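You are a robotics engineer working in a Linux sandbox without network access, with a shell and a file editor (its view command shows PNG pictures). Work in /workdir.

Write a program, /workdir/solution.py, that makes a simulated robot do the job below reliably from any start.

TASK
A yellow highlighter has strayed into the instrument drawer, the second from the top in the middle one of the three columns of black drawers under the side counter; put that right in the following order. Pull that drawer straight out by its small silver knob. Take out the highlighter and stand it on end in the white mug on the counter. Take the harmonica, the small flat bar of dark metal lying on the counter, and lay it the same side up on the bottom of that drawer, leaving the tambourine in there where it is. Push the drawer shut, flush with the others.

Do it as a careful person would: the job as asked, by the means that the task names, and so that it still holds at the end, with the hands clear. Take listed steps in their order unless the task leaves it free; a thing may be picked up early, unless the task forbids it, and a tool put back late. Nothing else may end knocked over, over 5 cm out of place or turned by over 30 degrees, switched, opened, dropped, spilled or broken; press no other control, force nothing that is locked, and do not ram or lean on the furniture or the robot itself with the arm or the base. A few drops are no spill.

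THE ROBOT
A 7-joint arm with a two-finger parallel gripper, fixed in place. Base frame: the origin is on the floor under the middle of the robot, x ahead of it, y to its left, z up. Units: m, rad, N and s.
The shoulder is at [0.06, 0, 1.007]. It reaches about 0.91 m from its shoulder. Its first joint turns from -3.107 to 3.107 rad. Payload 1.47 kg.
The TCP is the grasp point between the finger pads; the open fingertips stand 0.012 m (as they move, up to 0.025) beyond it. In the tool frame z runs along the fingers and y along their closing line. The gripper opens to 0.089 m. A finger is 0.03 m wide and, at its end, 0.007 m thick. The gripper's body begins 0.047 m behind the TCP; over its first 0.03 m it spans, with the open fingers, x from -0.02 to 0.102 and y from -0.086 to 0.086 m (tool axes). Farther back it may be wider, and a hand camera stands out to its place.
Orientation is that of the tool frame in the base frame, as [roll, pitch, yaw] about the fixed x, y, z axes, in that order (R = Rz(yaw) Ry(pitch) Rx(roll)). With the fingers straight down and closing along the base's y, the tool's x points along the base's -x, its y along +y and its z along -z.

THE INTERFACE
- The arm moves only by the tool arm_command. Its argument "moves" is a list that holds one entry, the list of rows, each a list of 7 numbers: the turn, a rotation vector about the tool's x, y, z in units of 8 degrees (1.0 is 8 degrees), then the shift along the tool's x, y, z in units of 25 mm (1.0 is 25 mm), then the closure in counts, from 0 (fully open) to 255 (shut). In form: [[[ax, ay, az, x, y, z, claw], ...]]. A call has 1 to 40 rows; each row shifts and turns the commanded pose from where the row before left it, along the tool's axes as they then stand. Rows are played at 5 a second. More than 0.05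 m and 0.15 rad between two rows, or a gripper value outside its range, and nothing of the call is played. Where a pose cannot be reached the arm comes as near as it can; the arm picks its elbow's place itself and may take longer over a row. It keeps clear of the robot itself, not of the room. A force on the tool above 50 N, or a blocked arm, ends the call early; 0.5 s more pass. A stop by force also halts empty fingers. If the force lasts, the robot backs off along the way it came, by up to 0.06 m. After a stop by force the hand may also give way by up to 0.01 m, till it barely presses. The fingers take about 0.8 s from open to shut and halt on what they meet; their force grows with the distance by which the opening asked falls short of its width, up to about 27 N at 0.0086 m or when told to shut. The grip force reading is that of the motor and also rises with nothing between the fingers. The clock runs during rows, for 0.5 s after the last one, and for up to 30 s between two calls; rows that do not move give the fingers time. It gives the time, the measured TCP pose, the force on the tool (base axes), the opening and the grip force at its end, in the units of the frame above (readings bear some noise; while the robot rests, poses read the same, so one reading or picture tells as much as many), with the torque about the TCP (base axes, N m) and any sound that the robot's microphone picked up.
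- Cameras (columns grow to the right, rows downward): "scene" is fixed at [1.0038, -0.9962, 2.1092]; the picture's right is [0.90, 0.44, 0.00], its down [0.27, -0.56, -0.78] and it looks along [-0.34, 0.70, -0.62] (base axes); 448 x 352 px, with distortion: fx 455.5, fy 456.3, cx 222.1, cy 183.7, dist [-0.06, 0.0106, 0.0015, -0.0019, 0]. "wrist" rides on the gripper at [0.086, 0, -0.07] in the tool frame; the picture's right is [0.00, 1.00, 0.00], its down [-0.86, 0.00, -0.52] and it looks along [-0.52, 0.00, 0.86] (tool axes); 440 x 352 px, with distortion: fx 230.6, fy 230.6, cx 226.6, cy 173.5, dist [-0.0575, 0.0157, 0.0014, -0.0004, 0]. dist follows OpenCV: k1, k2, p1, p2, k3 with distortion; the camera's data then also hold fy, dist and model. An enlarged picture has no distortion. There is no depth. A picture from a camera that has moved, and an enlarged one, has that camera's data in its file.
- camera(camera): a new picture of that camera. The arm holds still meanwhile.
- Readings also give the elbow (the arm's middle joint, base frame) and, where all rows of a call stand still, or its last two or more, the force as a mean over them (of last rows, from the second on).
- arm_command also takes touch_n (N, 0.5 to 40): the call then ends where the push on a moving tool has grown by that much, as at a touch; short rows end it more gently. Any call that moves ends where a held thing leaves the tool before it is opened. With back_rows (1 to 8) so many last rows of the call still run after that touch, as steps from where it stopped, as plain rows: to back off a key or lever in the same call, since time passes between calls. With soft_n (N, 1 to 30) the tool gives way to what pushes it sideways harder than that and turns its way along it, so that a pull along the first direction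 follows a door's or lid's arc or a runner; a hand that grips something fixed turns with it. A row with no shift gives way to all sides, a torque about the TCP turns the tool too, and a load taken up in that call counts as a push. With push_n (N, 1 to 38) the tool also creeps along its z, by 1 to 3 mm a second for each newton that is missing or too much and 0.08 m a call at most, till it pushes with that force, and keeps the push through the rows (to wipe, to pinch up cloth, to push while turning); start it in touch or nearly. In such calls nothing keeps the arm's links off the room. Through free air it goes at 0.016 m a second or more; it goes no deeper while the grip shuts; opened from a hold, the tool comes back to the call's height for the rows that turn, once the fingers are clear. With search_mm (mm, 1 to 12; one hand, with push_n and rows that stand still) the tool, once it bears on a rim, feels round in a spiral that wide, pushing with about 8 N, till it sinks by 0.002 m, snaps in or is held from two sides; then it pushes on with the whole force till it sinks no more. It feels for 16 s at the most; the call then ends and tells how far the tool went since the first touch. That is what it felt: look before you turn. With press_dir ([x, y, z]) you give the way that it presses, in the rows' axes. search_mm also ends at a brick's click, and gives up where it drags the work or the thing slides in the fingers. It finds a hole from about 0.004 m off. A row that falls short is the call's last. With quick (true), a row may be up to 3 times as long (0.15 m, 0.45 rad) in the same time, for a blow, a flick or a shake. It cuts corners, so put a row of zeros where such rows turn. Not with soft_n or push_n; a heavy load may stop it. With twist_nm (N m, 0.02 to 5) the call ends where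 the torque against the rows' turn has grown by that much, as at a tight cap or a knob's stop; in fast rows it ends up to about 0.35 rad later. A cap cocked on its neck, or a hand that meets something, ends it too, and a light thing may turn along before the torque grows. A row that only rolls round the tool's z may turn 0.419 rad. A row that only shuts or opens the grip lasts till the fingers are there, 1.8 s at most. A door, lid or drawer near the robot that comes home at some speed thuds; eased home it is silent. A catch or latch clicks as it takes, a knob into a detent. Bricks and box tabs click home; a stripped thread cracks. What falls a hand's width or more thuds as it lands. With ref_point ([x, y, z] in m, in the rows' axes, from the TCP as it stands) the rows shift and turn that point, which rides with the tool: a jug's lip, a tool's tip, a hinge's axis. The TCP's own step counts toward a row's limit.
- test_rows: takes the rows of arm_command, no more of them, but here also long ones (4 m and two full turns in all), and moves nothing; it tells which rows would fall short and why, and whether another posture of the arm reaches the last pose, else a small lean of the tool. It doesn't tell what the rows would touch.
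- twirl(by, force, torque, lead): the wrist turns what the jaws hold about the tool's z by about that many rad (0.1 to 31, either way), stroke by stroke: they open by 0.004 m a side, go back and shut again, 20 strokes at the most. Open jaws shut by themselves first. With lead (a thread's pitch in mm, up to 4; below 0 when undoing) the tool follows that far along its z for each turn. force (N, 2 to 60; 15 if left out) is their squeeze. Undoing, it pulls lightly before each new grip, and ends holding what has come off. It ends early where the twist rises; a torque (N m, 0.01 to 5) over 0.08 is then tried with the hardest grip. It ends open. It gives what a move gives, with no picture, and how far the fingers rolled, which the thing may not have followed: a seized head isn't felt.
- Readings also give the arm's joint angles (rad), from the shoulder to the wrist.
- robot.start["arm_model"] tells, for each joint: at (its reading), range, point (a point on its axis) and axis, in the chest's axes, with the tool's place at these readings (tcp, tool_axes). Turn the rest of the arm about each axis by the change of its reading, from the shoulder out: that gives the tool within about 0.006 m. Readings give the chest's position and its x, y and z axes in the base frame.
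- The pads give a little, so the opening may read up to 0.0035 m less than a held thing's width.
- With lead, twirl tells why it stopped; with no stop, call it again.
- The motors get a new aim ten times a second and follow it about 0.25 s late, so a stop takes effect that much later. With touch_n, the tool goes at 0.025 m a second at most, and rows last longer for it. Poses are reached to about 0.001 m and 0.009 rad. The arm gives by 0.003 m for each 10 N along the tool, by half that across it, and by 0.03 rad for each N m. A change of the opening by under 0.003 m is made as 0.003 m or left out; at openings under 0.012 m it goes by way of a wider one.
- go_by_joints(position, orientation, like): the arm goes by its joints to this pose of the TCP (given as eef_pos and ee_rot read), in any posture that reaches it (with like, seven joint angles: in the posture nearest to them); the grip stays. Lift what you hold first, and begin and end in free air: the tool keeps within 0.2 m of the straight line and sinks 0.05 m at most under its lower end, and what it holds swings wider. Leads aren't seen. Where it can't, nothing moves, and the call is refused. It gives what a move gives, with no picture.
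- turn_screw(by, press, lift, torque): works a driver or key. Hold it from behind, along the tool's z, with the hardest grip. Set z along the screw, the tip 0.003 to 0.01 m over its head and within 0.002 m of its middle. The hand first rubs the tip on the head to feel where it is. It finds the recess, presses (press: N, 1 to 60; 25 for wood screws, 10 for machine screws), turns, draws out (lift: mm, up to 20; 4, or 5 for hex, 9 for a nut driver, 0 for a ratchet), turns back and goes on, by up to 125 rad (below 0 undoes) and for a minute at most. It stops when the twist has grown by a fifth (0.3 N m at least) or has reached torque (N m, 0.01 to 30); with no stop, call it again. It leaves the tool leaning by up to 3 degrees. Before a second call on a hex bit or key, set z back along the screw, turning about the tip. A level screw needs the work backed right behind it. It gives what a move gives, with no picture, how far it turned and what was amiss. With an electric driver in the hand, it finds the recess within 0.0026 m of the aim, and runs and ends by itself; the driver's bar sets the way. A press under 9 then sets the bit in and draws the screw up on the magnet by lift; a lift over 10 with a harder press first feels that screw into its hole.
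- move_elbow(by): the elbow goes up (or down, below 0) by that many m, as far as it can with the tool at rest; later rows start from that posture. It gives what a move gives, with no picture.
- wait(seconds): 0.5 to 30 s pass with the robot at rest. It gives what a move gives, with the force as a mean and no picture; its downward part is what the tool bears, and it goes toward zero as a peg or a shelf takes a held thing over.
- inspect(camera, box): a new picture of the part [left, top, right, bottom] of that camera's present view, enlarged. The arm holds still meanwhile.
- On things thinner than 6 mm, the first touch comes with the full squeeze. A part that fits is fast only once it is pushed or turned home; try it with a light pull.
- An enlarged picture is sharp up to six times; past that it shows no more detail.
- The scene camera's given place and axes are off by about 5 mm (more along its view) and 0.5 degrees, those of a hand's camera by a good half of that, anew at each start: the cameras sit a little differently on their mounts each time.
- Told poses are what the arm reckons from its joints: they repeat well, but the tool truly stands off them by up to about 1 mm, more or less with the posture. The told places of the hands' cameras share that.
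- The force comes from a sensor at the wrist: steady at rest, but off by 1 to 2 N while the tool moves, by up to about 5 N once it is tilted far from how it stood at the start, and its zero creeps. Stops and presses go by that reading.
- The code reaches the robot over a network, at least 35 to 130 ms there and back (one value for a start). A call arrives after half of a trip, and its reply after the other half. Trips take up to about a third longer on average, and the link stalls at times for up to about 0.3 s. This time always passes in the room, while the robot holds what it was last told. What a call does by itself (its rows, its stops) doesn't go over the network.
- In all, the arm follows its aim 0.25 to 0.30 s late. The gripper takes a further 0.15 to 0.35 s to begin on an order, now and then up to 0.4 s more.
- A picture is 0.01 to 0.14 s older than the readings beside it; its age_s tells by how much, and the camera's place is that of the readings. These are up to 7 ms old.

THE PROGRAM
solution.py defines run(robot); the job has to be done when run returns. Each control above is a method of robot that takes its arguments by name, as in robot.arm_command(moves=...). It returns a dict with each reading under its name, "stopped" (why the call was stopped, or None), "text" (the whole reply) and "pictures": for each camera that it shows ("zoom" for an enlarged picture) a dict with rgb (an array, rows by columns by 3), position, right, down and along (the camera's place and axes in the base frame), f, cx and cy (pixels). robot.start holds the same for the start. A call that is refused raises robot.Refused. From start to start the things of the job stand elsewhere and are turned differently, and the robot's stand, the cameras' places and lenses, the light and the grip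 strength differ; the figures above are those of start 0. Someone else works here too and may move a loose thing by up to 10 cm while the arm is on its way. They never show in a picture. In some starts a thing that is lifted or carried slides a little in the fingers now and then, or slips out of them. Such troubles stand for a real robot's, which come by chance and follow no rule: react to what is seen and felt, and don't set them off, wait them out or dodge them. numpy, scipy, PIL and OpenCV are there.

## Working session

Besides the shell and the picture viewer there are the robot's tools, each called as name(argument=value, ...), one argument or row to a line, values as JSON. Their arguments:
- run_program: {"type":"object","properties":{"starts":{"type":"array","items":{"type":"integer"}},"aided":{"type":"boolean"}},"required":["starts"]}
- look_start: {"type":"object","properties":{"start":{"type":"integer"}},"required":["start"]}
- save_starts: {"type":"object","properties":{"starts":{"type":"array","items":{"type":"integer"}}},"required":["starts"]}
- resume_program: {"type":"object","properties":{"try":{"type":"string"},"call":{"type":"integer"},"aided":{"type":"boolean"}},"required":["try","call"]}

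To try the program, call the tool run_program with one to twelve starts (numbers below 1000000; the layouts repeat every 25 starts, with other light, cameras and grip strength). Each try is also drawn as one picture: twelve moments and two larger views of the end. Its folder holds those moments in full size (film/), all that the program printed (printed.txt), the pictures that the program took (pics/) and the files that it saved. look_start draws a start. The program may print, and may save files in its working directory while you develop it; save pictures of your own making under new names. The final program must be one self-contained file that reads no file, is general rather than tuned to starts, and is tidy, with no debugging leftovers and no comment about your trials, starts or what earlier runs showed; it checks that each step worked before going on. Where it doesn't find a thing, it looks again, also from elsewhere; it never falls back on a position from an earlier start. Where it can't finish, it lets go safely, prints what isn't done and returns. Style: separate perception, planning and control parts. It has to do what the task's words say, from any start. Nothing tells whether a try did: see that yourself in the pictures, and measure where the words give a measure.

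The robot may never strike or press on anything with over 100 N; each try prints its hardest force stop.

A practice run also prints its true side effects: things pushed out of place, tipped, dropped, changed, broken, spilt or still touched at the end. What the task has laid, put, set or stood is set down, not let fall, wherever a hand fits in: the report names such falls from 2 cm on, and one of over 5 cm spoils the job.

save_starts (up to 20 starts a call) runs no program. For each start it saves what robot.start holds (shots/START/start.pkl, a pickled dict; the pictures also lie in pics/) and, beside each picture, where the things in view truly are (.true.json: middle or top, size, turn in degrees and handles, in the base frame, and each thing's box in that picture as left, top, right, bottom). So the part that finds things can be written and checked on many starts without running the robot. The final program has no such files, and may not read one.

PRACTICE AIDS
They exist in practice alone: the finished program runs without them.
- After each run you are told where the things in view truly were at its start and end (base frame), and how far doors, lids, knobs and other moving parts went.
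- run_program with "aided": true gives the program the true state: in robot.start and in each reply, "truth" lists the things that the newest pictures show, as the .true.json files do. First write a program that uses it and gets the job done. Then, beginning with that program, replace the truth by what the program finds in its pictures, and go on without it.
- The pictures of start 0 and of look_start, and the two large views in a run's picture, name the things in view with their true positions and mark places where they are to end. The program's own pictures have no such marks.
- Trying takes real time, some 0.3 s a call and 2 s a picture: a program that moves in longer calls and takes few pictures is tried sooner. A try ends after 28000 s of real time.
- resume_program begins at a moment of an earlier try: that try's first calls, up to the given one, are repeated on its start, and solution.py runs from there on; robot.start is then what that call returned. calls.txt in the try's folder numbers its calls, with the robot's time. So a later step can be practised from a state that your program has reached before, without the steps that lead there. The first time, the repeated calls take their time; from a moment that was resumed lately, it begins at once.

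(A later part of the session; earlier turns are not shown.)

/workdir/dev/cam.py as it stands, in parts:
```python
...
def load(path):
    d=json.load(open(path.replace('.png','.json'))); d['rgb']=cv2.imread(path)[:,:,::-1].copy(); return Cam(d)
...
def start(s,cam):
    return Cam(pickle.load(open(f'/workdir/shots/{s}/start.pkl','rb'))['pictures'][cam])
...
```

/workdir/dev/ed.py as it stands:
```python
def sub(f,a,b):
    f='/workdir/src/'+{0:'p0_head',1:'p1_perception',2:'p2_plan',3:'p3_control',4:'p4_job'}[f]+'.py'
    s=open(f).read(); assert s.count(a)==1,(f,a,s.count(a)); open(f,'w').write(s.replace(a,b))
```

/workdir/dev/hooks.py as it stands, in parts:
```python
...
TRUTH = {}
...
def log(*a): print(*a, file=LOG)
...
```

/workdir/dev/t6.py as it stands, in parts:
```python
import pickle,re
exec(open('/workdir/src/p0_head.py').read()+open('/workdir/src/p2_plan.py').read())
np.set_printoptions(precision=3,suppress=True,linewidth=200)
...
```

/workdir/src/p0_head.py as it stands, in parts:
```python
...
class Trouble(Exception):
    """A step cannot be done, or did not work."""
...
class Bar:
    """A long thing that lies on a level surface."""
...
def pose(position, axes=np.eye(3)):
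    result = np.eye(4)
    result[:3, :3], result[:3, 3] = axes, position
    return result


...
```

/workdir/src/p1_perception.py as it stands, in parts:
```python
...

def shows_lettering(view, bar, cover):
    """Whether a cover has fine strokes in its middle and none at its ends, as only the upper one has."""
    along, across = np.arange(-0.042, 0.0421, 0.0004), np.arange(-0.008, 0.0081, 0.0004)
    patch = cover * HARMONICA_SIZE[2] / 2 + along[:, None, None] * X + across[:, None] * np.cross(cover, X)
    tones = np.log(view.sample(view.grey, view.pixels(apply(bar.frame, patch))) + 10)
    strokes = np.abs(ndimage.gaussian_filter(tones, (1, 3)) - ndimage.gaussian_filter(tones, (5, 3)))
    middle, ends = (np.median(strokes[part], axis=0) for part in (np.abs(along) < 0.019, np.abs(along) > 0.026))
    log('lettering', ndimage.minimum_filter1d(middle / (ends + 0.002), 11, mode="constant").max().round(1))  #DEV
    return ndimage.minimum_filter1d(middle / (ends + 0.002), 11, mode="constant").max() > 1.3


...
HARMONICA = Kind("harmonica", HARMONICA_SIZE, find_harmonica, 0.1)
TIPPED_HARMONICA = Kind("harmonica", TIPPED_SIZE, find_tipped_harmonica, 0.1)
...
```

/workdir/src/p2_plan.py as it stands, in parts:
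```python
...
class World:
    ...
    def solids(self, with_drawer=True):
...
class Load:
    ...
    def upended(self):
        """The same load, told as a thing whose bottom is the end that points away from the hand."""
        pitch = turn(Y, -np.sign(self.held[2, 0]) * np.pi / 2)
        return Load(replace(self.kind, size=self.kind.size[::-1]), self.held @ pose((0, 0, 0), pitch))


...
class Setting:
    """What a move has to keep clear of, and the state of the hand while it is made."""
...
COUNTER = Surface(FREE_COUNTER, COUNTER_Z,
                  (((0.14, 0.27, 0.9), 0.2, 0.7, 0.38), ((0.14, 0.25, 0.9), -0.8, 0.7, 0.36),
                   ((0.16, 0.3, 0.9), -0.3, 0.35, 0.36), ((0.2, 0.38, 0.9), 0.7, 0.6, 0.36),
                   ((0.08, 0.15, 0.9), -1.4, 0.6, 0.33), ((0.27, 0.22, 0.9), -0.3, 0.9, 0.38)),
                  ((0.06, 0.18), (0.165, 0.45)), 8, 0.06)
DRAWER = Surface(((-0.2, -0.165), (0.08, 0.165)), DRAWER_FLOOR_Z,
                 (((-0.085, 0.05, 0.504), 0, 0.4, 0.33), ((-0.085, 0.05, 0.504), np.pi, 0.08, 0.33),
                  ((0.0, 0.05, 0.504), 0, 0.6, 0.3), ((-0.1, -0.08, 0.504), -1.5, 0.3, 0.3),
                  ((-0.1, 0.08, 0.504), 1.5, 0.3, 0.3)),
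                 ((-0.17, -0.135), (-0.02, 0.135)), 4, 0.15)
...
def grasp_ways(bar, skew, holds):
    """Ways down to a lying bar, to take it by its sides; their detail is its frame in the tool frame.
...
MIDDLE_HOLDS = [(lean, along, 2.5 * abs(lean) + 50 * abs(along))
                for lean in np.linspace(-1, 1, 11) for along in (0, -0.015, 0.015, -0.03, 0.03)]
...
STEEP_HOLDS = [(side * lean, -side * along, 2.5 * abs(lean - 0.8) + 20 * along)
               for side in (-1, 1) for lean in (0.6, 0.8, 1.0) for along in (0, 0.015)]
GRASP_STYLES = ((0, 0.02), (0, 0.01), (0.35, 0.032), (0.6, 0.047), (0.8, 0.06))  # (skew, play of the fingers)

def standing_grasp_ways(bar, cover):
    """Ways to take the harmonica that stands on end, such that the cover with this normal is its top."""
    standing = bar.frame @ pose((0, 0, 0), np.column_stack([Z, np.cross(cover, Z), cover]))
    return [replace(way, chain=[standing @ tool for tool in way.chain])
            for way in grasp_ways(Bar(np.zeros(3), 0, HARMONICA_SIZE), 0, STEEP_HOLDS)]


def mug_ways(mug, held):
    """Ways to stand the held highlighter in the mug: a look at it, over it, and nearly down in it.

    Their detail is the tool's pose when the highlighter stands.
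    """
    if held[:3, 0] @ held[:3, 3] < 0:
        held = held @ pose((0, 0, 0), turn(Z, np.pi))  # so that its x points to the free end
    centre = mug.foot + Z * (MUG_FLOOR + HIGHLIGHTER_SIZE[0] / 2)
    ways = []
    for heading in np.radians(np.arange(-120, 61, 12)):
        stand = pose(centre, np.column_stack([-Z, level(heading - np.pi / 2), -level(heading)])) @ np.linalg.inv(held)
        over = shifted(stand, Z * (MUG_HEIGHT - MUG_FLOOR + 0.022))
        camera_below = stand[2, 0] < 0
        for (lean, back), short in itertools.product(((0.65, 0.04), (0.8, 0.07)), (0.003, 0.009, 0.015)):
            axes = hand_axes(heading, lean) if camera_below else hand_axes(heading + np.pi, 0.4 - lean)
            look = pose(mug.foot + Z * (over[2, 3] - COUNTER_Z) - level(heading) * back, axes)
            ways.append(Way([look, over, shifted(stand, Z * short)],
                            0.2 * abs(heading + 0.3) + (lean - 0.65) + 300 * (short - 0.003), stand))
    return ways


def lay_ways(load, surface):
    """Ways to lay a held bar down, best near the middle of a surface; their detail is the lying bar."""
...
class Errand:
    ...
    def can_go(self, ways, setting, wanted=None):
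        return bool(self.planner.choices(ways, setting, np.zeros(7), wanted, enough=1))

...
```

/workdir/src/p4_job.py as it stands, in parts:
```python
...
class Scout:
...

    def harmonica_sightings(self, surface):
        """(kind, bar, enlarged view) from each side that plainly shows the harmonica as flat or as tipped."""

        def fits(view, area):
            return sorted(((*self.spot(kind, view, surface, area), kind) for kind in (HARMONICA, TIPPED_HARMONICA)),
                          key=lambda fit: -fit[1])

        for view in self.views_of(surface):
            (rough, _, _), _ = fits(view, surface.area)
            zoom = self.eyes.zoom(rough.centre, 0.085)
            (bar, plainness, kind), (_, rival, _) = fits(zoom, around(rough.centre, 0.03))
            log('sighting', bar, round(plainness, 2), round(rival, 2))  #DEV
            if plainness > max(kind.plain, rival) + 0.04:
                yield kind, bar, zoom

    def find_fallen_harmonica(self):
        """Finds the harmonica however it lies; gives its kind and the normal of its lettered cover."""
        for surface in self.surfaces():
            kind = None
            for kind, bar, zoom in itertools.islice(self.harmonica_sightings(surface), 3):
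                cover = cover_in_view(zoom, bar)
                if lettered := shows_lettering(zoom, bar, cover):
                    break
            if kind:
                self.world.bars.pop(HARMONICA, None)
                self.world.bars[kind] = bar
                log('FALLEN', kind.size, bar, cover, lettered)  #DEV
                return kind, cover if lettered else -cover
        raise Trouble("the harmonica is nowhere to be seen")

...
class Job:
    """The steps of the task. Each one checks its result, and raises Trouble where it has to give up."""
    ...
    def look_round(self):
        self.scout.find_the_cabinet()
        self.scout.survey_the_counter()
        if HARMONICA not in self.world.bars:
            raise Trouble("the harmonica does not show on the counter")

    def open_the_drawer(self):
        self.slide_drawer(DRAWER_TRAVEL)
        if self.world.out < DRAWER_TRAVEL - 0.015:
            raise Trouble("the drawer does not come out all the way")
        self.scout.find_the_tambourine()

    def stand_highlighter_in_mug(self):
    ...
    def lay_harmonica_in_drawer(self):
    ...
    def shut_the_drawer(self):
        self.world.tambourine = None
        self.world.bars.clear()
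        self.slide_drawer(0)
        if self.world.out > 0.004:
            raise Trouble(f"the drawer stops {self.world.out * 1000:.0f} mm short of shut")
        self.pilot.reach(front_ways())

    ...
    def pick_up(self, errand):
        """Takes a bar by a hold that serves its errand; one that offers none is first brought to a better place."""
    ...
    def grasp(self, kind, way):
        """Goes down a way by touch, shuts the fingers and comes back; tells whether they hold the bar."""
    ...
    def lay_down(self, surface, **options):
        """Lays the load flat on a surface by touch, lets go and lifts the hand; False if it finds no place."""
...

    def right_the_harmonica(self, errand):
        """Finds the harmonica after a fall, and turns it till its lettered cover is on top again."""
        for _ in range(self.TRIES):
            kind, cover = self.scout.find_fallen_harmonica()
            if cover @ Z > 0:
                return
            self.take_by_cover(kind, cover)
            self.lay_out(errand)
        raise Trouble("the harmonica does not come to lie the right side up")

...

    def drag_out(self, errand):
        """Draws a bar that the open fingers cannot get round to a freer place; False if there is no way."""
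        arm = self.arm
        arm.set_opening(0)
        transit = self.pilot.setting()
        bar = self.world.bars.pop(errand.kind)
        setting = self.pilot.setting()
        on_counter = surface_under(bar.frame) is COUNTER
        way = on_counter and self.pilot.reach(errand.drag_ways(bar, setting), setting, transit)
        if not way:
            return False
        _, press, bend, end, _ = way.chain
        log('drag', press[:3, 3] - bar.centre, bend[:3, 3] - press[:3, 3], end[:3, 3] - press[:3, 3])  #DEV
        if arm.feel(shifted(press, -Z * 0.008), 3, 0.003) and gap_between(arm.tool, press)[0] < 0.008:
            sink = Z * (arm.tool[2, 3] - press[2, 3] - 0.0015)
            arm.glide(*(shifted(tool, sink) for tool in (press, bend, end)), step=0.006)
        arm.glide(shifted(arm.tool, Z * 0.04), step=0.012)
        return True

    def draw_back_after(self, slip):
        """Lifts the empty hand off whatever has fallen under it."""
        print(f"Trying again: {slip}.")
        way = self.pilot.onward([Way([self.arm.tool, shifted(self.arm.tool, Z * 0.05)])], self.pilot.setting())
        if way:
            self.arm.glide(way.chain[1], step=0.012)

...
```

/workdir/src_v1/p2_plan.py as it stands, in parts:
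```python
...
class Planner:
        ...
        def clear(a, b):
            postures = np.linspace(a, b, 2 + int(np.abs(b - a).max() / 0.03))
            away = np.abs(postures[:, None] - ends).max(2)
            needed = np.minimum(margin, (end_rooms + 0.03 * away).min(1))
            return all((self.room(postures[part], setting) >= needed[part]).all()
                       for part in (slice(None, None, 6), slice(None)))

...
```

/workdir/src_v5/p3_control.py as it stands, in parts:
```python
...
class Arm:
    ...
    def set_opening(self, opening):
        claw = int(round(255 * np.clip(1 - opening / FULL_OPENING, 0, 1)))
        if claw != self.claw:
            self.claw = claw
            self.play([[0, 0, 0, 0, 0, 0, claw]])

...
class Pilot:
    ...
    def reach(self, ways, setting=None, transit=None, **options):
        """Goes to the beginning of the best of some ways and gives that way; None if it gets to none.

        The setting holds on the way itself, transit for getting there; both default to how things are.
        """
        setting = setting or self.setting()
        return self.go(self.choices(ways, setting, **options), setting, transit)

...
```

run_program(
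  starts=[69,70,71,72,73,74,75,76],
  aided=true,
)

```text
start 69: the program ran to its end; ended at 425 s after 161 calls; force stops 0; side effects: none; picture: runs/029_start69/film.png
truly, at the start (base frame, m): centre second drawer middle [0.71, 0.327, 0.547], slid to 0.0 (shut 0.0, open 0.26); mug middle [0.416, 0.544, 0.927], turned -117.0 degrees; harmonica middle [0.486, 0.367, 0.89], turned -48.0 degrees
truly, at the end (base frame, m): centre second drawer middle [0.71, 0.327, 0.547], slid to 0.0 (shut 0.0, open 0.26); highlighter middle [0.425, 0.559, 0.955], turned 50.0 degrees; mug middle [0.416, 0.544, 0.927], turned -117.0 degrees; harmonica middle [0.644, 0.381, 0.514], turned 135.0 degrees; water jug middle [0.69, 0.246, 1.01], turned -45.0 degrees; microphone channel fader middle [0.774, 0.089, 0.939], slid to -0.0 (shut 0.0, open 0.056); guitar channel fader middle [0.797, 0.068, 0.939], slid to -0.0 (shut 0.0, open 0.056); keys channel fader middle [0.819, 0.047, 0.939], slid to -0.0 (shut 0.0, open 0.056); lid middle [0.691, 0.245, 1.137], turned -45.0 degrees; computer channel fader middle [0.842, 0.026, 0.939], slid to -0.0 (shut 0.0, open 0.056); microphone pan knob middle [0.837, 0.158, 0.951], turned to 135.0 degrees (shut 0.0, open 270.0); centre first drawer middle [0.71, 0.328, 0.725], slid to 0.0 (shut 0.0, open 0.26); microphone cable middle [0.825, 0.197, 1.023]; guitar pan knob middle [0.859, 0.137, 0.951], turned to 135.0 degrees (shut 0.0, open 270.0); aux channel fader middle [0.865, 0.005, 0.939], slid to -0.0 (shut 0.0, open 0.056)
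truly, parts that move: centre second drawer slides from 0 (shut) to 260 (open) mm: 0 at the start, 0 to 260 on the way, 0 at the end; corner first drawer slides from 0 (shut) to 260 (open) mm: 0 at the start, 0 to 0 on the way, 0 at the end; centre first drawer slides from 0 (shut) to 260 (open) mm: 0 at the start, 0 to 0 on the way, 0 at the end; microphone channel fader slides from 0 (shut) to 56 (open) mm: -0 at the start, -0 to -0 on the way, -0 at the end; guitar channel fader slides from 0 (shut) to 56 (open) mm: -0 at the start, -0 to -0 on the way, -0 at the end; keys channel fader slides from 0 (shut) to 56 (open) mm: -0 at the start, -0 to -0 on the way, -0 at the end; computer channel fader slides from 0 (shut) to 56 (open) mm: -0 at the start, -0 to -0 on the way, -0 at the end; microphone pan knob turns from 0 (shut) to 270 (open) degrees: 135 at the start, 135 to 135 on the way, 135 at the end
STAGE 1 1 counter
TILT 0 took 182

start 70: the program ran to its end; ended at 491 s after 187 calls; force stops 0; side effects: none; picture: runs/029_start70/film.png
truly, at the start (base frame, m): centre second drawer middle [0.71, 0.256, 0.547], slid to 0.0 (shut 0.0, open 0.26); mug middle [0.382, 0.446, 0.927], turned -112.0 degrees; harmonica middle [0.54, 0.414, 0.89], turned 21.0 degrees; water jug middle [0.69, 0.175, 1.01], turned -45.0 degrees; microphone channel fader middle [0.774, 0.018, 0.939], slid to -0.0 (shut 0.0, open 0.056); guitar channel fader middle [0.797, -0.003, 0.939], slid to -0.0 (shut 0.0, open 0.056); keys channel fader middle [0.819, -0.024, 0.939], slid to -0.0 (shut 0.0, open 0.056); microphone cable middle [0.825, 0.126, 1.023]
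truly, at the end (base frame, m): centre second drawer middle [0.71, 0.256, 0.547], slid to 0.0 (shut 0.0, open 0.26); highlighter middle [0.387, 0.462, 0.955], turned 85.0 degrees; mug middle [0.382, 0.446, 0.927], turned -112.0 degrees; harmonica middle [0.64, 0.31, 0.514], turned -44.0 degrees; water jug middle [0.69, 0.175, 1.01], turned -45.0 degrees; microphone channel fader middle [0.774, 0.018, 0.939], slid to -0.0 (shut 0.0, open 0.056); guitar channel fader middle [0.797, -0.003, 0.939], slid to -0.0 (shut 0.0, open 0.056); keys channel fader middle [0.819, -0.024, 0.939], slid to -0.0 (shut 0.0, open 0.056); computer channel fader middle [0.842, -0.045, 0.939], slid to -0.0 (shut 0.0, open 0.056); microphone pan knob middle [0.837, 0.087, 0.951], turned to 135.0 degrees (shut 0.0, open 270.0); centre first drawer middle [0.711, 0.257, 0.725], slid to 0.0 (shut 0.0, open 0.26); microphone cable middle [0.825, 0.126, 1.023]; guitar pan knob middle [0.86, 0.066, 0.951], turned to 135.0 degrees (shut 0.0, open 270.0)
truly, parts that move: centre second drawer slides from 0 (shut) to 260 (open) mm: 0 at the start, 0 to 260 on the way, 0 at the end; microphone channel fader slides from 0 (shut) to 56 (open) mm: -0 at the start, -0 to -0 on the way, -0 at the end; guitar channel fader slides from 0 (shut) to 56 (open) mm: -0 at the start, -0 to -0 on the way, -0 at the end; keys channel fader slides from 0 (shut) to 56 (open) mm: -0 at the start, -0 to -0 on the way, -0 at the end; computer channel fader slides from 0 (shut) to 56 (open) mm: -0 at the start, -0 to -0 on the way, -0 at the end; microphone pan knob turns from 0 (shut) to 270 (open) degrees: 135 at the start, 135 to 135 on the way, 135 at the end; aux channel fader slides from 0 (shut) to 56 (open) mm: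 -0 at the start, -0 to -0 on the way, -0 at the end; guitar pan knob turns from 0 (shut) to 270 (open) degrees: 135 at the start, 135 to 135 on the way, 135 at the end
STAGE 1 1 drawer
TILT 0 took 172

start 71: the program ran to its end; ended at 430 s after 164 calls; force stops 0; side effects: none; picture: runs/029_start71/film.png
truly, at the start (base frame, m): centre second drawer middle [0.71, 0.327, 0.547], slid to 0.0 (shut 0.0, open 0.26); mug middle [0.411, 0.567, 0.927], turned 97.0 degrees; harmonica middle [0.592, 0.483, 0.89], turned -44.0 degrees; lid middle [0.691, 0.245, 1.137], turned -45.0 degrees
truly, at the end (base frame, m): centre second drawer middle [0.71, 0.327, 0.547], slid to 0.0 (shut 0.0, open 0.26); highlighter middle [0.416, 0.555, 0.955], turned 71.0 degrees; mug middle [0.411, 0.567, 0.927], turned 97.0 degrees; harmonica middle [0.639, 0.384, 0.514], turned 135.0 degrees; water jug middle [0.69, 0.246, 1.01], turned -45.0 degrees; microphone channel fader middle [0.774, 0.089, 0.939], slid to -0.0 (shut 0.0, open 0.056); guitar channel fader middle [0.797, 0.068, 0.939], slid to -0.0 (shut 0.0, open 0.056); keys channel fader middle [0.819, 0.047, 0.939], slid to -0.0 (shut 0.0, open 0.056); lid middle [0.691, 0.245, 1.137], turned -45.0 degrees; computer channel fader middle [0.842, 0.026, 0.939], slid to -0.0 (shut 0.0, open 0.056); centre first drawer middle [0.71, 0.328, 0.725], slid to 0.0 (shut 0.0, open 0.26); microphone cable middle [0.825, 0.197, 1.023]
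truly, parts that move: centre second drawer slides from 0 (shut) to 260 (open) mm: 0 at the start, 0 to 260 on the way, 0 at the end; microphone channel fader slides from 0 (shut) to 56 (open) mm: -0 at the start, -0 to -0 on the way, -0 at the end; guitar channel fader slides from 0 (shut) to 56 (open) mm: -0 at the start, -0 to -0 on the way, -0 at the end; microphone pan knob turns from 0 (shut) to 270 (open) degrees: 135 at the start, 135 to 135 on the way, 135 at the end; keys channel fader slides from 0 (shut) to 56 (open) mm: -0 at the start, -0 to -0 on the way, -0 at the end; computer channel fader slides from 0 (shut) to 56 (open) mm: -0 at the start, -0 to -0 on the way, -0 at the end; centre first drawer slides from 0 (shut) to 260 (open) mm: 0 at the start, 0 to 0 on the way, 0 at the end; desk lamp button slides from 0 (shut) to 2 (open) mm: -0 at the start, -0 to -0 on the way, -0 at the end
STAGE -1 1 counter
TILT 0 took 169

start 72: the program ran to its end; ended at 390 s after 152 calls; force stops 0; side effects: harmonica tipped; harmonica is still touched; picture: runs/029_start72/film.png
truly, at the start (base frame, m): centre second drawer middle [0.71, 0.327, 0.547], slid to 0.0 (shut 0.0, open 0.26); mug middle [0.362, 0.539, 0.927], turned 132.0 degrees; harmonica middle [0.55, 0.577, 0.89], turned -157.0 degrees; lid middle [0.691, 0.245, 1.137], turned -45.0 degrees; water jug middle [0.69, 0.246, 1.01], turned -45.0 degrees
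truly, at the end (base frame, m): centre second drawer middle [0.526, 0.143, 0.547], slid to 0.26 (shut 0.0, open 0.26); highlighter middle [0.375, 0.524, 0.955], turned 63.0 degrees; mug middle [0.362, 0.539, 0.927], turned 132.0 degrees; harmonica middle [0.492, 0.157, 0.583], turned 136.0 degrees; centre second drawer top [0.565, 0.182, 0.504], turned -45.0 degrees; tambourine middle [0.631, 0.162, 0.528], turned -44.0 degrees; centre first drawer middle [0.71, 0.328, 0.725], slid to 0.0 (shut 0.0, open 0.26); centre third drawer middle [0.71, 0.327, 0.369], slid to 0.0 (shut 0.0, open 0.26); water jug middle [0.69, 0.246, 1.01], turned -45.0 degrees; microphone channel fader middle [0.774, 0.089, 0.939], slid to -0.0 (shut 0.0, open 0.056)
truly, parts that move: centre second drawer slides from 0 (shut) to 260 (open) mm: 0 at the start, 0 to 260 on the way, 260 at the end; microphone channel fader slides from 0 (shut) to 56 (open) mm: -0 at the start, -0 to -0 on the way, -0 at the end; guitar channel fader slides from 0 (shut) to 56 (open) mm: -0 at the start, -0 to -0 on the way, -0 at the end; keys channel fader slides from 0 (shut) to 56 (open) mm: -0 at the start, -0 to -0 on the way, -0 at the end; microphone pan knob turns from 0 (shut) to 270 (open) degrees: 135 at the start, 135 to 135 on the way, 135 at the end; computer channel fader slides from 0 (shut) to 56 (open) mm: -0 at the start, -0 to -0 on the way, -0 at the end; guitar pan knob turns from 0 (shut) to 270 (open) degrees: 135 at the start, 135 to 135 on the way, 135 at the end; microphone send knob turns from 0 (shut) to 270 (open) degrees: 135 at the start, 135 to 135 on the way, 135 at the end
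STAGE -1 2 drawer
CRASH Trouble('there is no place to stand the harmonica on end')

start 73: the program ran to its end; ended at 469 s after 177 calls; force stops 0; side effects: none; picture: runs/029_start73/film.png
truly, at the start (base frame, m): centre second drawer middle [0.639, 0.327, 0.547], slid to 0.0 (shut 0.0, open 0.26); mug middle [0.44, 0.684, 0.927], turned 74.0 degrees; harmonica middle [0.495, 0.567, 0.89], turned 176.0 degrees
truly, at the end (base frame, m): centre second drawer middle [0.639, 0.327, 0.547], slid to 0.0 (shut 0.0, open 0.26); mug middle [0.44, 0.684, 0.927], turned 74.0 degrees; harmonica middle [0.591, 0.404, 0.514], turned -135.0 degrees; water jug middle [0.619, 0.246, 1.01], turned -45.0 degrees; microphone channel fader middle [0.703, 0.089, 0.939], slid to -0.0 (shut 0.0, open 0.056); guitar channel fader middle [0.726, 0.068, 0.939], slid to -0.0 (shut 0.0, open 0.056); keys channel fader middle [0.749, 0.047, 0.939], slid to -0.0 (shut 0.0, open 0.056); lid middle [0.621, 0.245, 1.137], turned -45.0 degrees; computer channel fader middle [0.772, 0.026, 0.939], slid to -0.0 (shut 0.0, open 0.056); microphone pan knob middle [0.766, 0.158, 0.951], turned to 135.0 degrees (shut 0.0, open 270.0); centre first drawer middle [0.64, 0.328, 0.725], slid to 0.0 (shut 0.0, open 0.26); microphone cable middle [0.755, 0.197, 1.023]
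truly, parts that move: centre second drawer slides from 0 (shut) to 260 (open) mm: 0 at the start, 0 to 260 on the way, 0 at the end; microphone channel fader slides from 0 (shut) to 56 (open) mm: -0 at the start, -0 to -0 on the way, -0 at the end; microphone pan knob turns from 0 (shut) to 270 (open) degrees: 135 at the start, 135 to 135 on the way, 135 at the end; guitar channel fader slides from 0 (shut) to 56 (open) mm: -0 at the start, -0 to -0 on the way, -0 at the end; microphone send knob turns from 0 (shut) to 270 (open) degrees: 135 at the start, 135 to 135 on the way, 135 at the end; microphone bass knob turns from 0 (shut) to 270 (open) degrees: 135 at the start, 135 to 135 on the way, 135 at the end; guitar pan knob turns from 0 (shut) to 270 (open) degrees: 135 at the start, 135 to 135 on the way, 135 at the end; keys channel fader slides from 0 (shut) to 56 (open) mm: -0 at the start, -0 to -0 on the way, -0 at the end
STAGE 1 1 counter
TILT 0 took 193

start 74: the program ran to its end; ended at 556 s after 209 calls; force stops 0; side effects: none; picture: runs/029_start74/film.png
truly, at the start (base frame, m): centre second drawer middle [0.733, -0.271, 0.547], slid to 0.0 (shut 0.0, open 0.26); mug middle [0.794, 0.051, 0.927], turned -116.0 degrees; harmonica middle [0.658, -0.125, 0.89], turned -33.0 degrees
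truly, at the end (base frame, m): centre second drawer middle [0.733, -0.271, 0.547], slid to 0.0 (shut 0.0, open 0.26); highlighter middle [0.806, 0.07, 0.955], turned 21.0 degrees; mug middle [0.794, 0.051, 0.927], turned -116.0 degrees; harmonica middle [0.783, -0.186, 0.514], turned 1.0 degrees; water jug middle [0.662, -0.314, 1.01], turned -90.0 degrees; microphone channel fader middle [0.61, -0.484, 0.939], slid to -0.0 (shut 0.0, open 0.056); guitar channel fader middle [0.611, -0.515, 0.939], slid to -0.0 (shut 0.0, open 0.056); keys channel fader middle [0.612, -0.546, 0.939], slid to -0.0 (shut 0.0, open 0.056); computer channel fader middle [0.614, -0.577, 0.939], slid to -0.0 (shut 0.0, open 0.056); microphone pan knob middle [0.703, -0.48, 0.951], turned to 135.0 degrees (shut 0.0, open 270.0); centre first drawer middle [0.734, -0.271, 0.725], slid to 0.0 (shut 0.0, open 0.26); microphone cable middle [0.723, -0.445, 1.023]; guitar pan knob middle [0.704, -0.511, 0.951], turned to 135.0 degrees (shut 0.0, open 270.0); aux channel fader middle [0.615, -0.608, 0.939], slid to -0.0 (shut 0.0, open 0.056)
truly, parts that move: centre second drawer slides from 0 (shut) to 260 (open) mm: 0 at the start, 0 to 260 on the way, 0 at the end; microphone channel fader slides from 0 (shut) to 56 (open) mm: -0 at the start, -0 to -0 on the way, -0 at the end; guitar channel fader slides from 0 (shut) to 56 (open) mm: -0 at the start, -0 to -0 on the way, -0 at the end; keys channel fader slides from 0 (shut) to 56 (open) mm: -0 at the start, -0 to -0 on the way, -0 at the end; computer channel fader slides from 0 (shut) to 56 (open) mm: -0 at the start, -0 to -0 on the way, -0 at the end; microphone pan knob turns from 0 (shut) to 270 (open) degrees: 135 at the start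, 135 to 135 on the way, 135 at the end; centre first drawer slides from 0 (shut) to 260 (open) mm: 0 at the start, 0 to 0 on the way, 0 at the end; guitar pan knob turns from 0 (shut) to 270 (open) degrees: 135 at the start, 135 to 135 on the way, 135 at the end
STAGE 1 2 drawer
Trying again: the harmonica slipped from the fingers.
TILT 0 took 174

start 75: the program ran to its end; ended at 306 s after 119 calls; force stops 0; side effects: none; picture: runs/029_start75/film.png
truly, at the start (base frame, m): centre second drawer middle [0.745, 0.362, 0.547], slid to 0.0 (shut 0.0, open 0.26); mug middle [0.408, 0.583, 0.927], turned 164.0 degrees; harmonica middle [0.586, 0.457, 0.89], turned 135.0 degrees; lid middle [0.727, 0.28, 1.137], turned -45.0 degrees; water jug middle [0.726, 0.281, 1.01], turned -45.0 degrees
truly, at the end (base frame, m): centre second drawer middle [0.745, 0.362, 0.547], slid to -0.0 (shut 0.0, open 0.26); highlighter middle [0.423, 0.578, 0.955], turned 78.0 degrees; mug middle [0.408, 0.583, 0.927], turned 164.0 degrees; harmonica middle [0.696, 0.415, 0.514], turned -135.0 degrees; water jug middle [0.726, 0.281, 1.01], turned -45.0 degrees; microphone channel fader middle [0.809, 0.124, 0.939], slid to -0.0 (shut 0.0, open 0.056); guitar channel fader middle [0.832, 0.103, 0.939], slid to -0.0 (shut 0.0, open 0.056); keys channel fader middle [0.855, 0.082, 0.939], slid to -0.0 (shut 0.0, open 0.056); lid middle [0.727, 0.28, 1.137], turned -45.0 degrees; centre first drawer middle [0.746, 0.363, 0.725], slid to 0.0 (shut 0.0, open 0.26); microphone pan knob middle [0.872, 0.193, 0.951], turned to 135.0 degrees (shut 0.0, open 270.0); computer channel fader middle [0.878, 0.061, 0.939], slid to -0.0 (shut 0.0, open 0.056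); microphone cable middle [0.861, 0.232, 1.023]; guitar pan knob middle [0.895, 0.172, 0.951], turned to 135.0 degrees (shut 0.0, open 270.0); microphone send knob middle [0.893, 0.215, 0.957], turned to 135.0 degrees (shut 0.0, open 270.0); aux channel fader middle [0.9, 0.04, 0.939], slid to -0.0 (shut 0.0, open 0.056)
truly, parts that move: centre second drawer slides from 0 (shut) to 260 (open) mm: 0 at the start, 0 to 260 on the way, -0 at the end; microphone channel fader slides from 0 (shut) to 56 (open) mm: -0 at the start, -0 to -0 on the way, -0 at the end; guitar channel fader slides from 0 (shut) to 56 (open) mm: -0 at the start, -0 to -0 on the way, -0 at the end; keys channel fader slides from 0 (shut) to 56 (open) mm: -0 at the start, -0 to -0 on the way, -0 at the end; computer channel fader slides from 0 (shut) to 56 (open) mm: -0 at the start, -0 to -0 on the way, -0 at the end; centre first drawer slides from 0 (shut) to 260 (open) mm: 0 at the start, 0 to 0 on the way, 0 at the end; microphone pan knob turns from 0 (shut) to 270 (open) degrees: 135 at the start, 135 to 135 on the way, 135 at the end; desk lamp button slides from 0 (shut) to 2 (open) mm: -0 at the start, -0 to -0 on the way, -0 at the end
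STAGE 1 1 counter
Trying again: the harmonica slipped from the fingers.
Trying again: the harmonica slipped from the fingers.
TILT 0 took 108

start 76: the program ran to its end; ended at 359 s after 143 calls; force stops 0; side effects: none; picture: runs/029_start76/film.png
truly, at the start (base frame, m): centre second drawer middle [0.745, 0.292, 0.547], slid to 0.0 (shut 0.0, open 0.26); mug middle [0.551, 0.54, 0.927], turned 157.0 degrees; harmonica middle [0.558, 0.313, 0.89], turned 53.0 degrees; lid middle [0.727, 0.21, 1.137], turned -45.0 degrees
truly, at the end (base frame, m): centre second drawer middle [0.745, 0.292, 0.547], slid to 0.0 (shut 0.0, open 0.26); mug middle [0.551, 0.54, 0.927], turned 157.0 degrees; harmonica middle [0.726, 0.401, 0.514], turned -135.0 degrees; water jug middle [0.725, 0.211, 1.01], turned -45.0 degrees; microphone channel fader middle [0.809, 0.054, 0.939], slid to -0.0 (shut 0.0, open 0.056); guitar channel fader middle [0.832, 0.033, 0.939], slid to -0.0 (shut 0.0, open 0.056); keys channel fader middle [0.855, 0.012, 0.939], slid to -0.0 (shut 0.0, open 0.056); lid middle [0.727, 0.21, 1.137], turned -45.0 degrees; computer channel fader middle [0.878, -0.009, 0.939], slid to -0.0 (shut 0.0, open 0.056); centre first drawer middle [0.746, 0.292, 0.725], slid to 0.0 (shut 0.0, open 0.26); microphone cable middle [0.861, 0.162, 1.023]
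truly, parts that move: centre second drawer slides from 0 (shut) to 260 (open) mm: 0 at the start, 0 to 260 on the way, 0 at the end; microphone channel fader slides from 0 (shut) to 56 (open) mm: -0 at the start, -0 to -0 on the way, -0 at the end; guitar channel fader slides from 0 (shut) to 56 (open) mm: -0 at the start, -0 to -0 on the way, -0 at the end; keys channel fader slides from 0 (shut) to 56 (open) mm: -0 at the start, -0 to -0 on the way, -0 at the end; microphone send knob turns from 0 (shut) to 270 (open) degrees: 135 at the start, 135 to 135 on the way, 135 at the end; computer channel fader slides from 0 (shut) to 56 (open) mm: -0 at the start, -0 to -0 on the way, -0 at the end; microphone bass knob turns from 0 (shut) to 270 (open) degrees: 135 at the start, 135 to 135 on the way, 135 at the end; guitar send knob turns from 0 (shut) to 270 (open) degrees: 135 at the start, 135 to 135 on the way, 135 at the end
STAGE -1 1 counter
Trying again: the harmonica slipped from the fingers.
TILT 0 took 166
```

```bash
cd /workdir; sed -n '/STAGED/,$p' runs/029_start72/log.txt | grep -v "shot" | cut -c1-170 | tail -32; echo; for s in 69 70 71 73 74 75 76; do echo "== $s"; sed -n '/STAGED/,$p' runs/029_start$s/log.txt | grep -E "^sighting|^lettering|^FALLEN|^bar there|^cpu" | sed -E 's/Bar\(.*size=\(0.102, (0.0..), 0.0..\)\)/\1/; s/FALLEN \(0.102, 0.0.., 0.0..\)/FALLEN/; s/bar there.*\) /there /' | tr '\n' ';' | sed 's/sighting/s/g; s/lettering/L/g'; echo; done
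```

```text
lettering 0.3
FALLEN (0.102, 0.028, 0.021) Bar(centre=array([-0.121 ,  0.074 ,  0.5145]), yaw=np.float64(1.5334899140335179), size=(0.102, 0.028, 0.021)) [0. 0. 1.] False
   t=376.9 p [-0.0705  0.0504  0.7021] z [ 0.22 -0.   -0.98] F [-0.6  0.1  0.3] w 0.038 0.0 q [-0.4   0.76  0.71  2.17 -1.13  0.36 -2.75]  
go 6 go_to_bar pick_up
 route (1, np.float64(2.63)) cpu 58.7
   t=381.2 p [-0.1234  0.0212  0.6013] z [ 0.02  0.57 -0.82] F [-0.6  1.  -0.2] w 0.038 0.0 q [-0.49  1.18  0.66  1.77 -0.29  0.8  -2.13]  
grasp 0 0.01 [0.     0.     0.0245] 0.56
bar there (array([-3.52,  1.44,  0.  ]), 2) 0.39
ERR harmonica [0.5 1.9 0.5] 0.7
   t=382.5 p [-0.124  0.021  0.603] z [-0.    0.56 -0.83] F [-0.4  0.2 -0.5] w 0.038 0.1 q [-0.49  1.18  0.66  1.76 -0.3   0.83 -2.15]  
   t=386.3 p [-0.1238  0.0626  0.5344] z [ 0.    0.56 -0.83] F [-0.5 -0.1 -0.5] w 0.038 0.1 q [-0.4   1.32  0.6   1.74 -0.34  0.67 -2.13]  
   t=387.7 p [-0.1238  0.0625  0.5343] z [ 0.    0.56 -0.83] F [-0.6  0.1 -0.6] w 0.0281 23.9 q [-0.4   1.32  0.6   1.74 -0.34  0.67 -2.13]  
   t=389.7 p [-0.1243  0.0219  0.6032] z [-0.    0.56 -0.83] F [-0.4  0.2 -1.3] w 0.0281 24.3 q [-0.49  1.18  0.66  1.76 -0.3   0.83 -2.14]  
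go 0 reach lay_down
Traceback (most recent call last):
  File "solution.py", line 2264, in run
    try: real_run(robot)
         ~~~~~~~~^^^^^^^
  File "solution.py", line 2301, in real_run
    job.lay_harmonica_in_drawer(); print('TILT', TRUTH['harmonica']['tilt'], 'took', round(arm.reading['clock'] - t0)); job.shut_the_drawer()
    ~~~~~~~~~~~~~~~~~~~~~~~~~~~^^
  File "solution.py", line 1940, in lay_harmonica_in_drawer
    self.right_the_harmonica(errand)
    ~~~~~~~~~~~~~~~~~~~~~~~~^^^^^^^^
  File "solution.py", line 2138, in right_the_harmonica
    self.take_by_cover(kind, cover)
    ~~~~~~~~~~~~~~~~~~^^^^^^^^^^^^^
  File "solution.py", line 2157, in take_by_cover
    raise Trouble("there is no place to stand the harmonica on end")
<run_path>.Trouble: there is no place to stand the harmonica on end

cpu 60.172015706

== 69
s 0.021 0.21 0.17;L 8.0;FALLEN 0.021 [-0. -1. -0.] True;there 0.1;s 0.028 0.35 0.12;L 3.5;FALLEN 0.028 [0. 0. 1.] True;there 0.27;cpu 57.899194895;
== 70
s 0.021 0.29 0.13;L 1.1;s 0.021 0.19 0.07;L 0.8;s 0.021 0.29 0.13;L 0.6;FALLEN 0.021 [0. 1. 0.] False;there 0.28;s 0.028 0.34 0.09;L 2.5;FALLEN 0.028 [0. 0. 1.] True;there 0.24;cpu 69.39534453;
== 71
s 0.028 0.18 0.18;s 0.021 0.2 0.07;L 0.7;s 0.021 0.15 0.1;L 9.3;FALLEN 0.021 [0. 1. 0.] True;there 0.32;s 0.028 0.19 0.11;L 27.6;FALLEN 0.028 [0. 0. 1.] True;there 0.21;cpu 72.469390767;
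== 73
s 0.021 0.35 0.22;L 0.8;s 0.028 0.1 0.0;s 0.021 0.18 0.15;s 0.021 0.23 0.1;L 0.7;s 0.021 0.28 0.06;L 0.7;FALLEN 0.021 [0. 1. 0.] False;there 0.35;s 0.028 0.31 0.1;L 13.3;FALLEN 0.028 [0. 0. 1.] True;there 0.23;cpu 101.702820121;
== 74
s 0.028 0.38 0.08;L 0.3;s 0.028 0.41 0.03;L 0.2;s 0.028 0.24 0.07;L 0.3;FALLEN 0.028 [0. 0. 1.] False;there 0.42;s 0.028 0.21 0.04;L 17.1;FALLEN 0.028 [0. 0. 1.] True;there 0.29;cpu 105.993187622;
== 75
s 0.028 0.38 0.11;L 2.6;FALLEN 0.028 [0. 0. 1.] True;there 0.21;s 0.028 0.35 0.1;L 2.6;FALLEN 0.028 [0. 0. 1.] True;there 0.25;cpu 49.938422596;
== 76
s 0.021 0.2 0.05;L 0.5;s 0.021 0.24 0.14;L 0.6;s 0.021 0.01 0.0;s 0.021 0.17 0.04;L 0.5;FALLEN 0.021 [0. 1. 0.] False;there 0.22;s 0.028 0.33 0.08;L 4.0;FALLEN 0.028 [0. 0. 1.] True;there 0.21;cpu 86.400472362;
```

```bash
cd /workdir; python3 - <<'E'
import sys; sys.path.insert(0,'dev')
from ed import sub
s=open('src/p4_job.py').read()
a=s.index('    def right_the_harmonica(self'); b=s.index('    def drag_out(self')
s=s[:a]+'''    def right_the_harmonica(self):
        """Finds the harmonica after a fall, and gives it quarter turns till its lettered cover is on top."""
        for _ in range(self.TRIES):
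            kind, cover = self.scout.find_fallen_harmonica()
            if kind is TIPPED_HARMONICA:
                self.turn_up(cover, kind, HARMONICA)
            elif cover @ Z < 0:
                self.turn_up(Y, kind, TIPPED_HARMONICA)
            else:
                return
        raise Trouble("the harmonica does not come to lie the right side up")

    def turn_up(self, side, kind, turned):
        """Lays the harmonica on the counter with one of its long sides on top, given by its normal.

        The hand stands it on end, lets go, and takes it again from that side.
        """
        arm, world = self.arm, self.world
        errand = self.errand(kind, STEEP_HOLDS, lambda load: lay_ways(load.upended(), COUNTER))
        self.pick_up(errand)
        lying, standing = arm.load, arm.load.upended()
        setting = Setting(world.solids(), turned.size[1] + GRASP_STYLES[0][1])
        arm.load = standing
        if not self.lay_down(COUNTER, enough=4,
                             wanted=lambda way: errand.can_go(standing_grasp_ways(way.detail, side), setting)):
            arm.load = lying
            raise Trouble("there is no place to stand the harmonica on end")
        arm.set_opening(setting.opening)
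        way = self.pilot.reach(standing_grasp_ways(world.bars[standing.kind], side))
        del world.bars[standing.kind]
        if not (way and self.grasp(turned, way) and self.lay_down(COUNTER)):
            raise Trouble("the standing harmonica cannot be taken and laid down")

'''+s[b:]
open('src/p4_job.py','w').write(s)
sub(4,'self.right_the_harmonica(errand)','self.right_the_harmonica()')
sub(4,'''                self.world.bars.pop(HARMONICA, None)
                self.world.bars[kind] = bar
''','''                self.world.bars = {kind: bar}
''')
s=open('src/p2_plan.py').read()
a=s.index('def standing_grasp_ways('); b=s.index('def mug_ways(')
s=s[:a]+'''def standing_grasp_ways(bar, side):
    """Ways to take a bar that stands on end as if it lay with this side (+y or -y of its frame) on top."""
    as_lying = bar.frame @ pose((0, 0, 0), np.column_stack([Z, np.cross(side, Z), side]))
    return [replace(way, chain=[as_lying @ tool for tool in way.chain])
            for way in grasp_ways(Bar(np.zeros(3), 0, np.roll(bar.size, 1)), 0, STEEP_HOLDS)]


'''+s[b:]
open('src/p2_plan.py','w').write(s)
E
cat > dev/x13.py <<'E'
def real_run(robot):
    job = Job(robot); job.look_round(); arm, pilot, world = job.arm, job.pilot, job.world
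    job.open_the_drawer(); job.stand_highlighter_in_mug()
    rng = np.random.default_rng(int(robot.start['pictures']['scene']['f'] * 100))
    side, turns, surface = rng.choice([-1, 1]), TURNS or rng.choice([1, 1, 2]), (COUNTER, COUNTER, DRAWER)[rng.integers(3)]
    print('STAGE', side, turns, 'drawer' if surface is DRAWER else 'counter')
    kind = HARMONICA
    try:
        job.turn_up(side * Y, HARMONICA, TIPPED_HARMONICA); kind = TIPPED_HARMONICA
        if turns == 2:
            kind, cover = job.scout.find_fallen_harmonica()
            job.turn_up(-cover, kind, HARMONICA); kind = HARMONICA
        job.pick_up(job.errand(kind, MIDDLE_HOLDS, lambda load: lay_ways(load, surface)))
        salt = rng.integers(1000)
        assert any(job.lay_down(surface, wanted=lambda way: hash((salt, *way.detail.centre.round(3), round(way.detail.yaw, 2))) % m == 0, enough=4) for m in (25, 8, 1))
    except Slip as slip: job.draw_back_after(slip)
    log('===== STAGED', world.bars.get(kind), 'cpu', time.process_time()); world.bars.clear(); t0 = arm.reading['clock']
    job.lay_harmonica_in_drawer(); print('TILT', TRUTH['harmonica']['tilt'], 'took', round(arm.reading['clock'] - t0)); job.shut_the_drawer()
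TURNS = 0
E
dev/build.sh dev/x13.py
```

```text
(no output)
```

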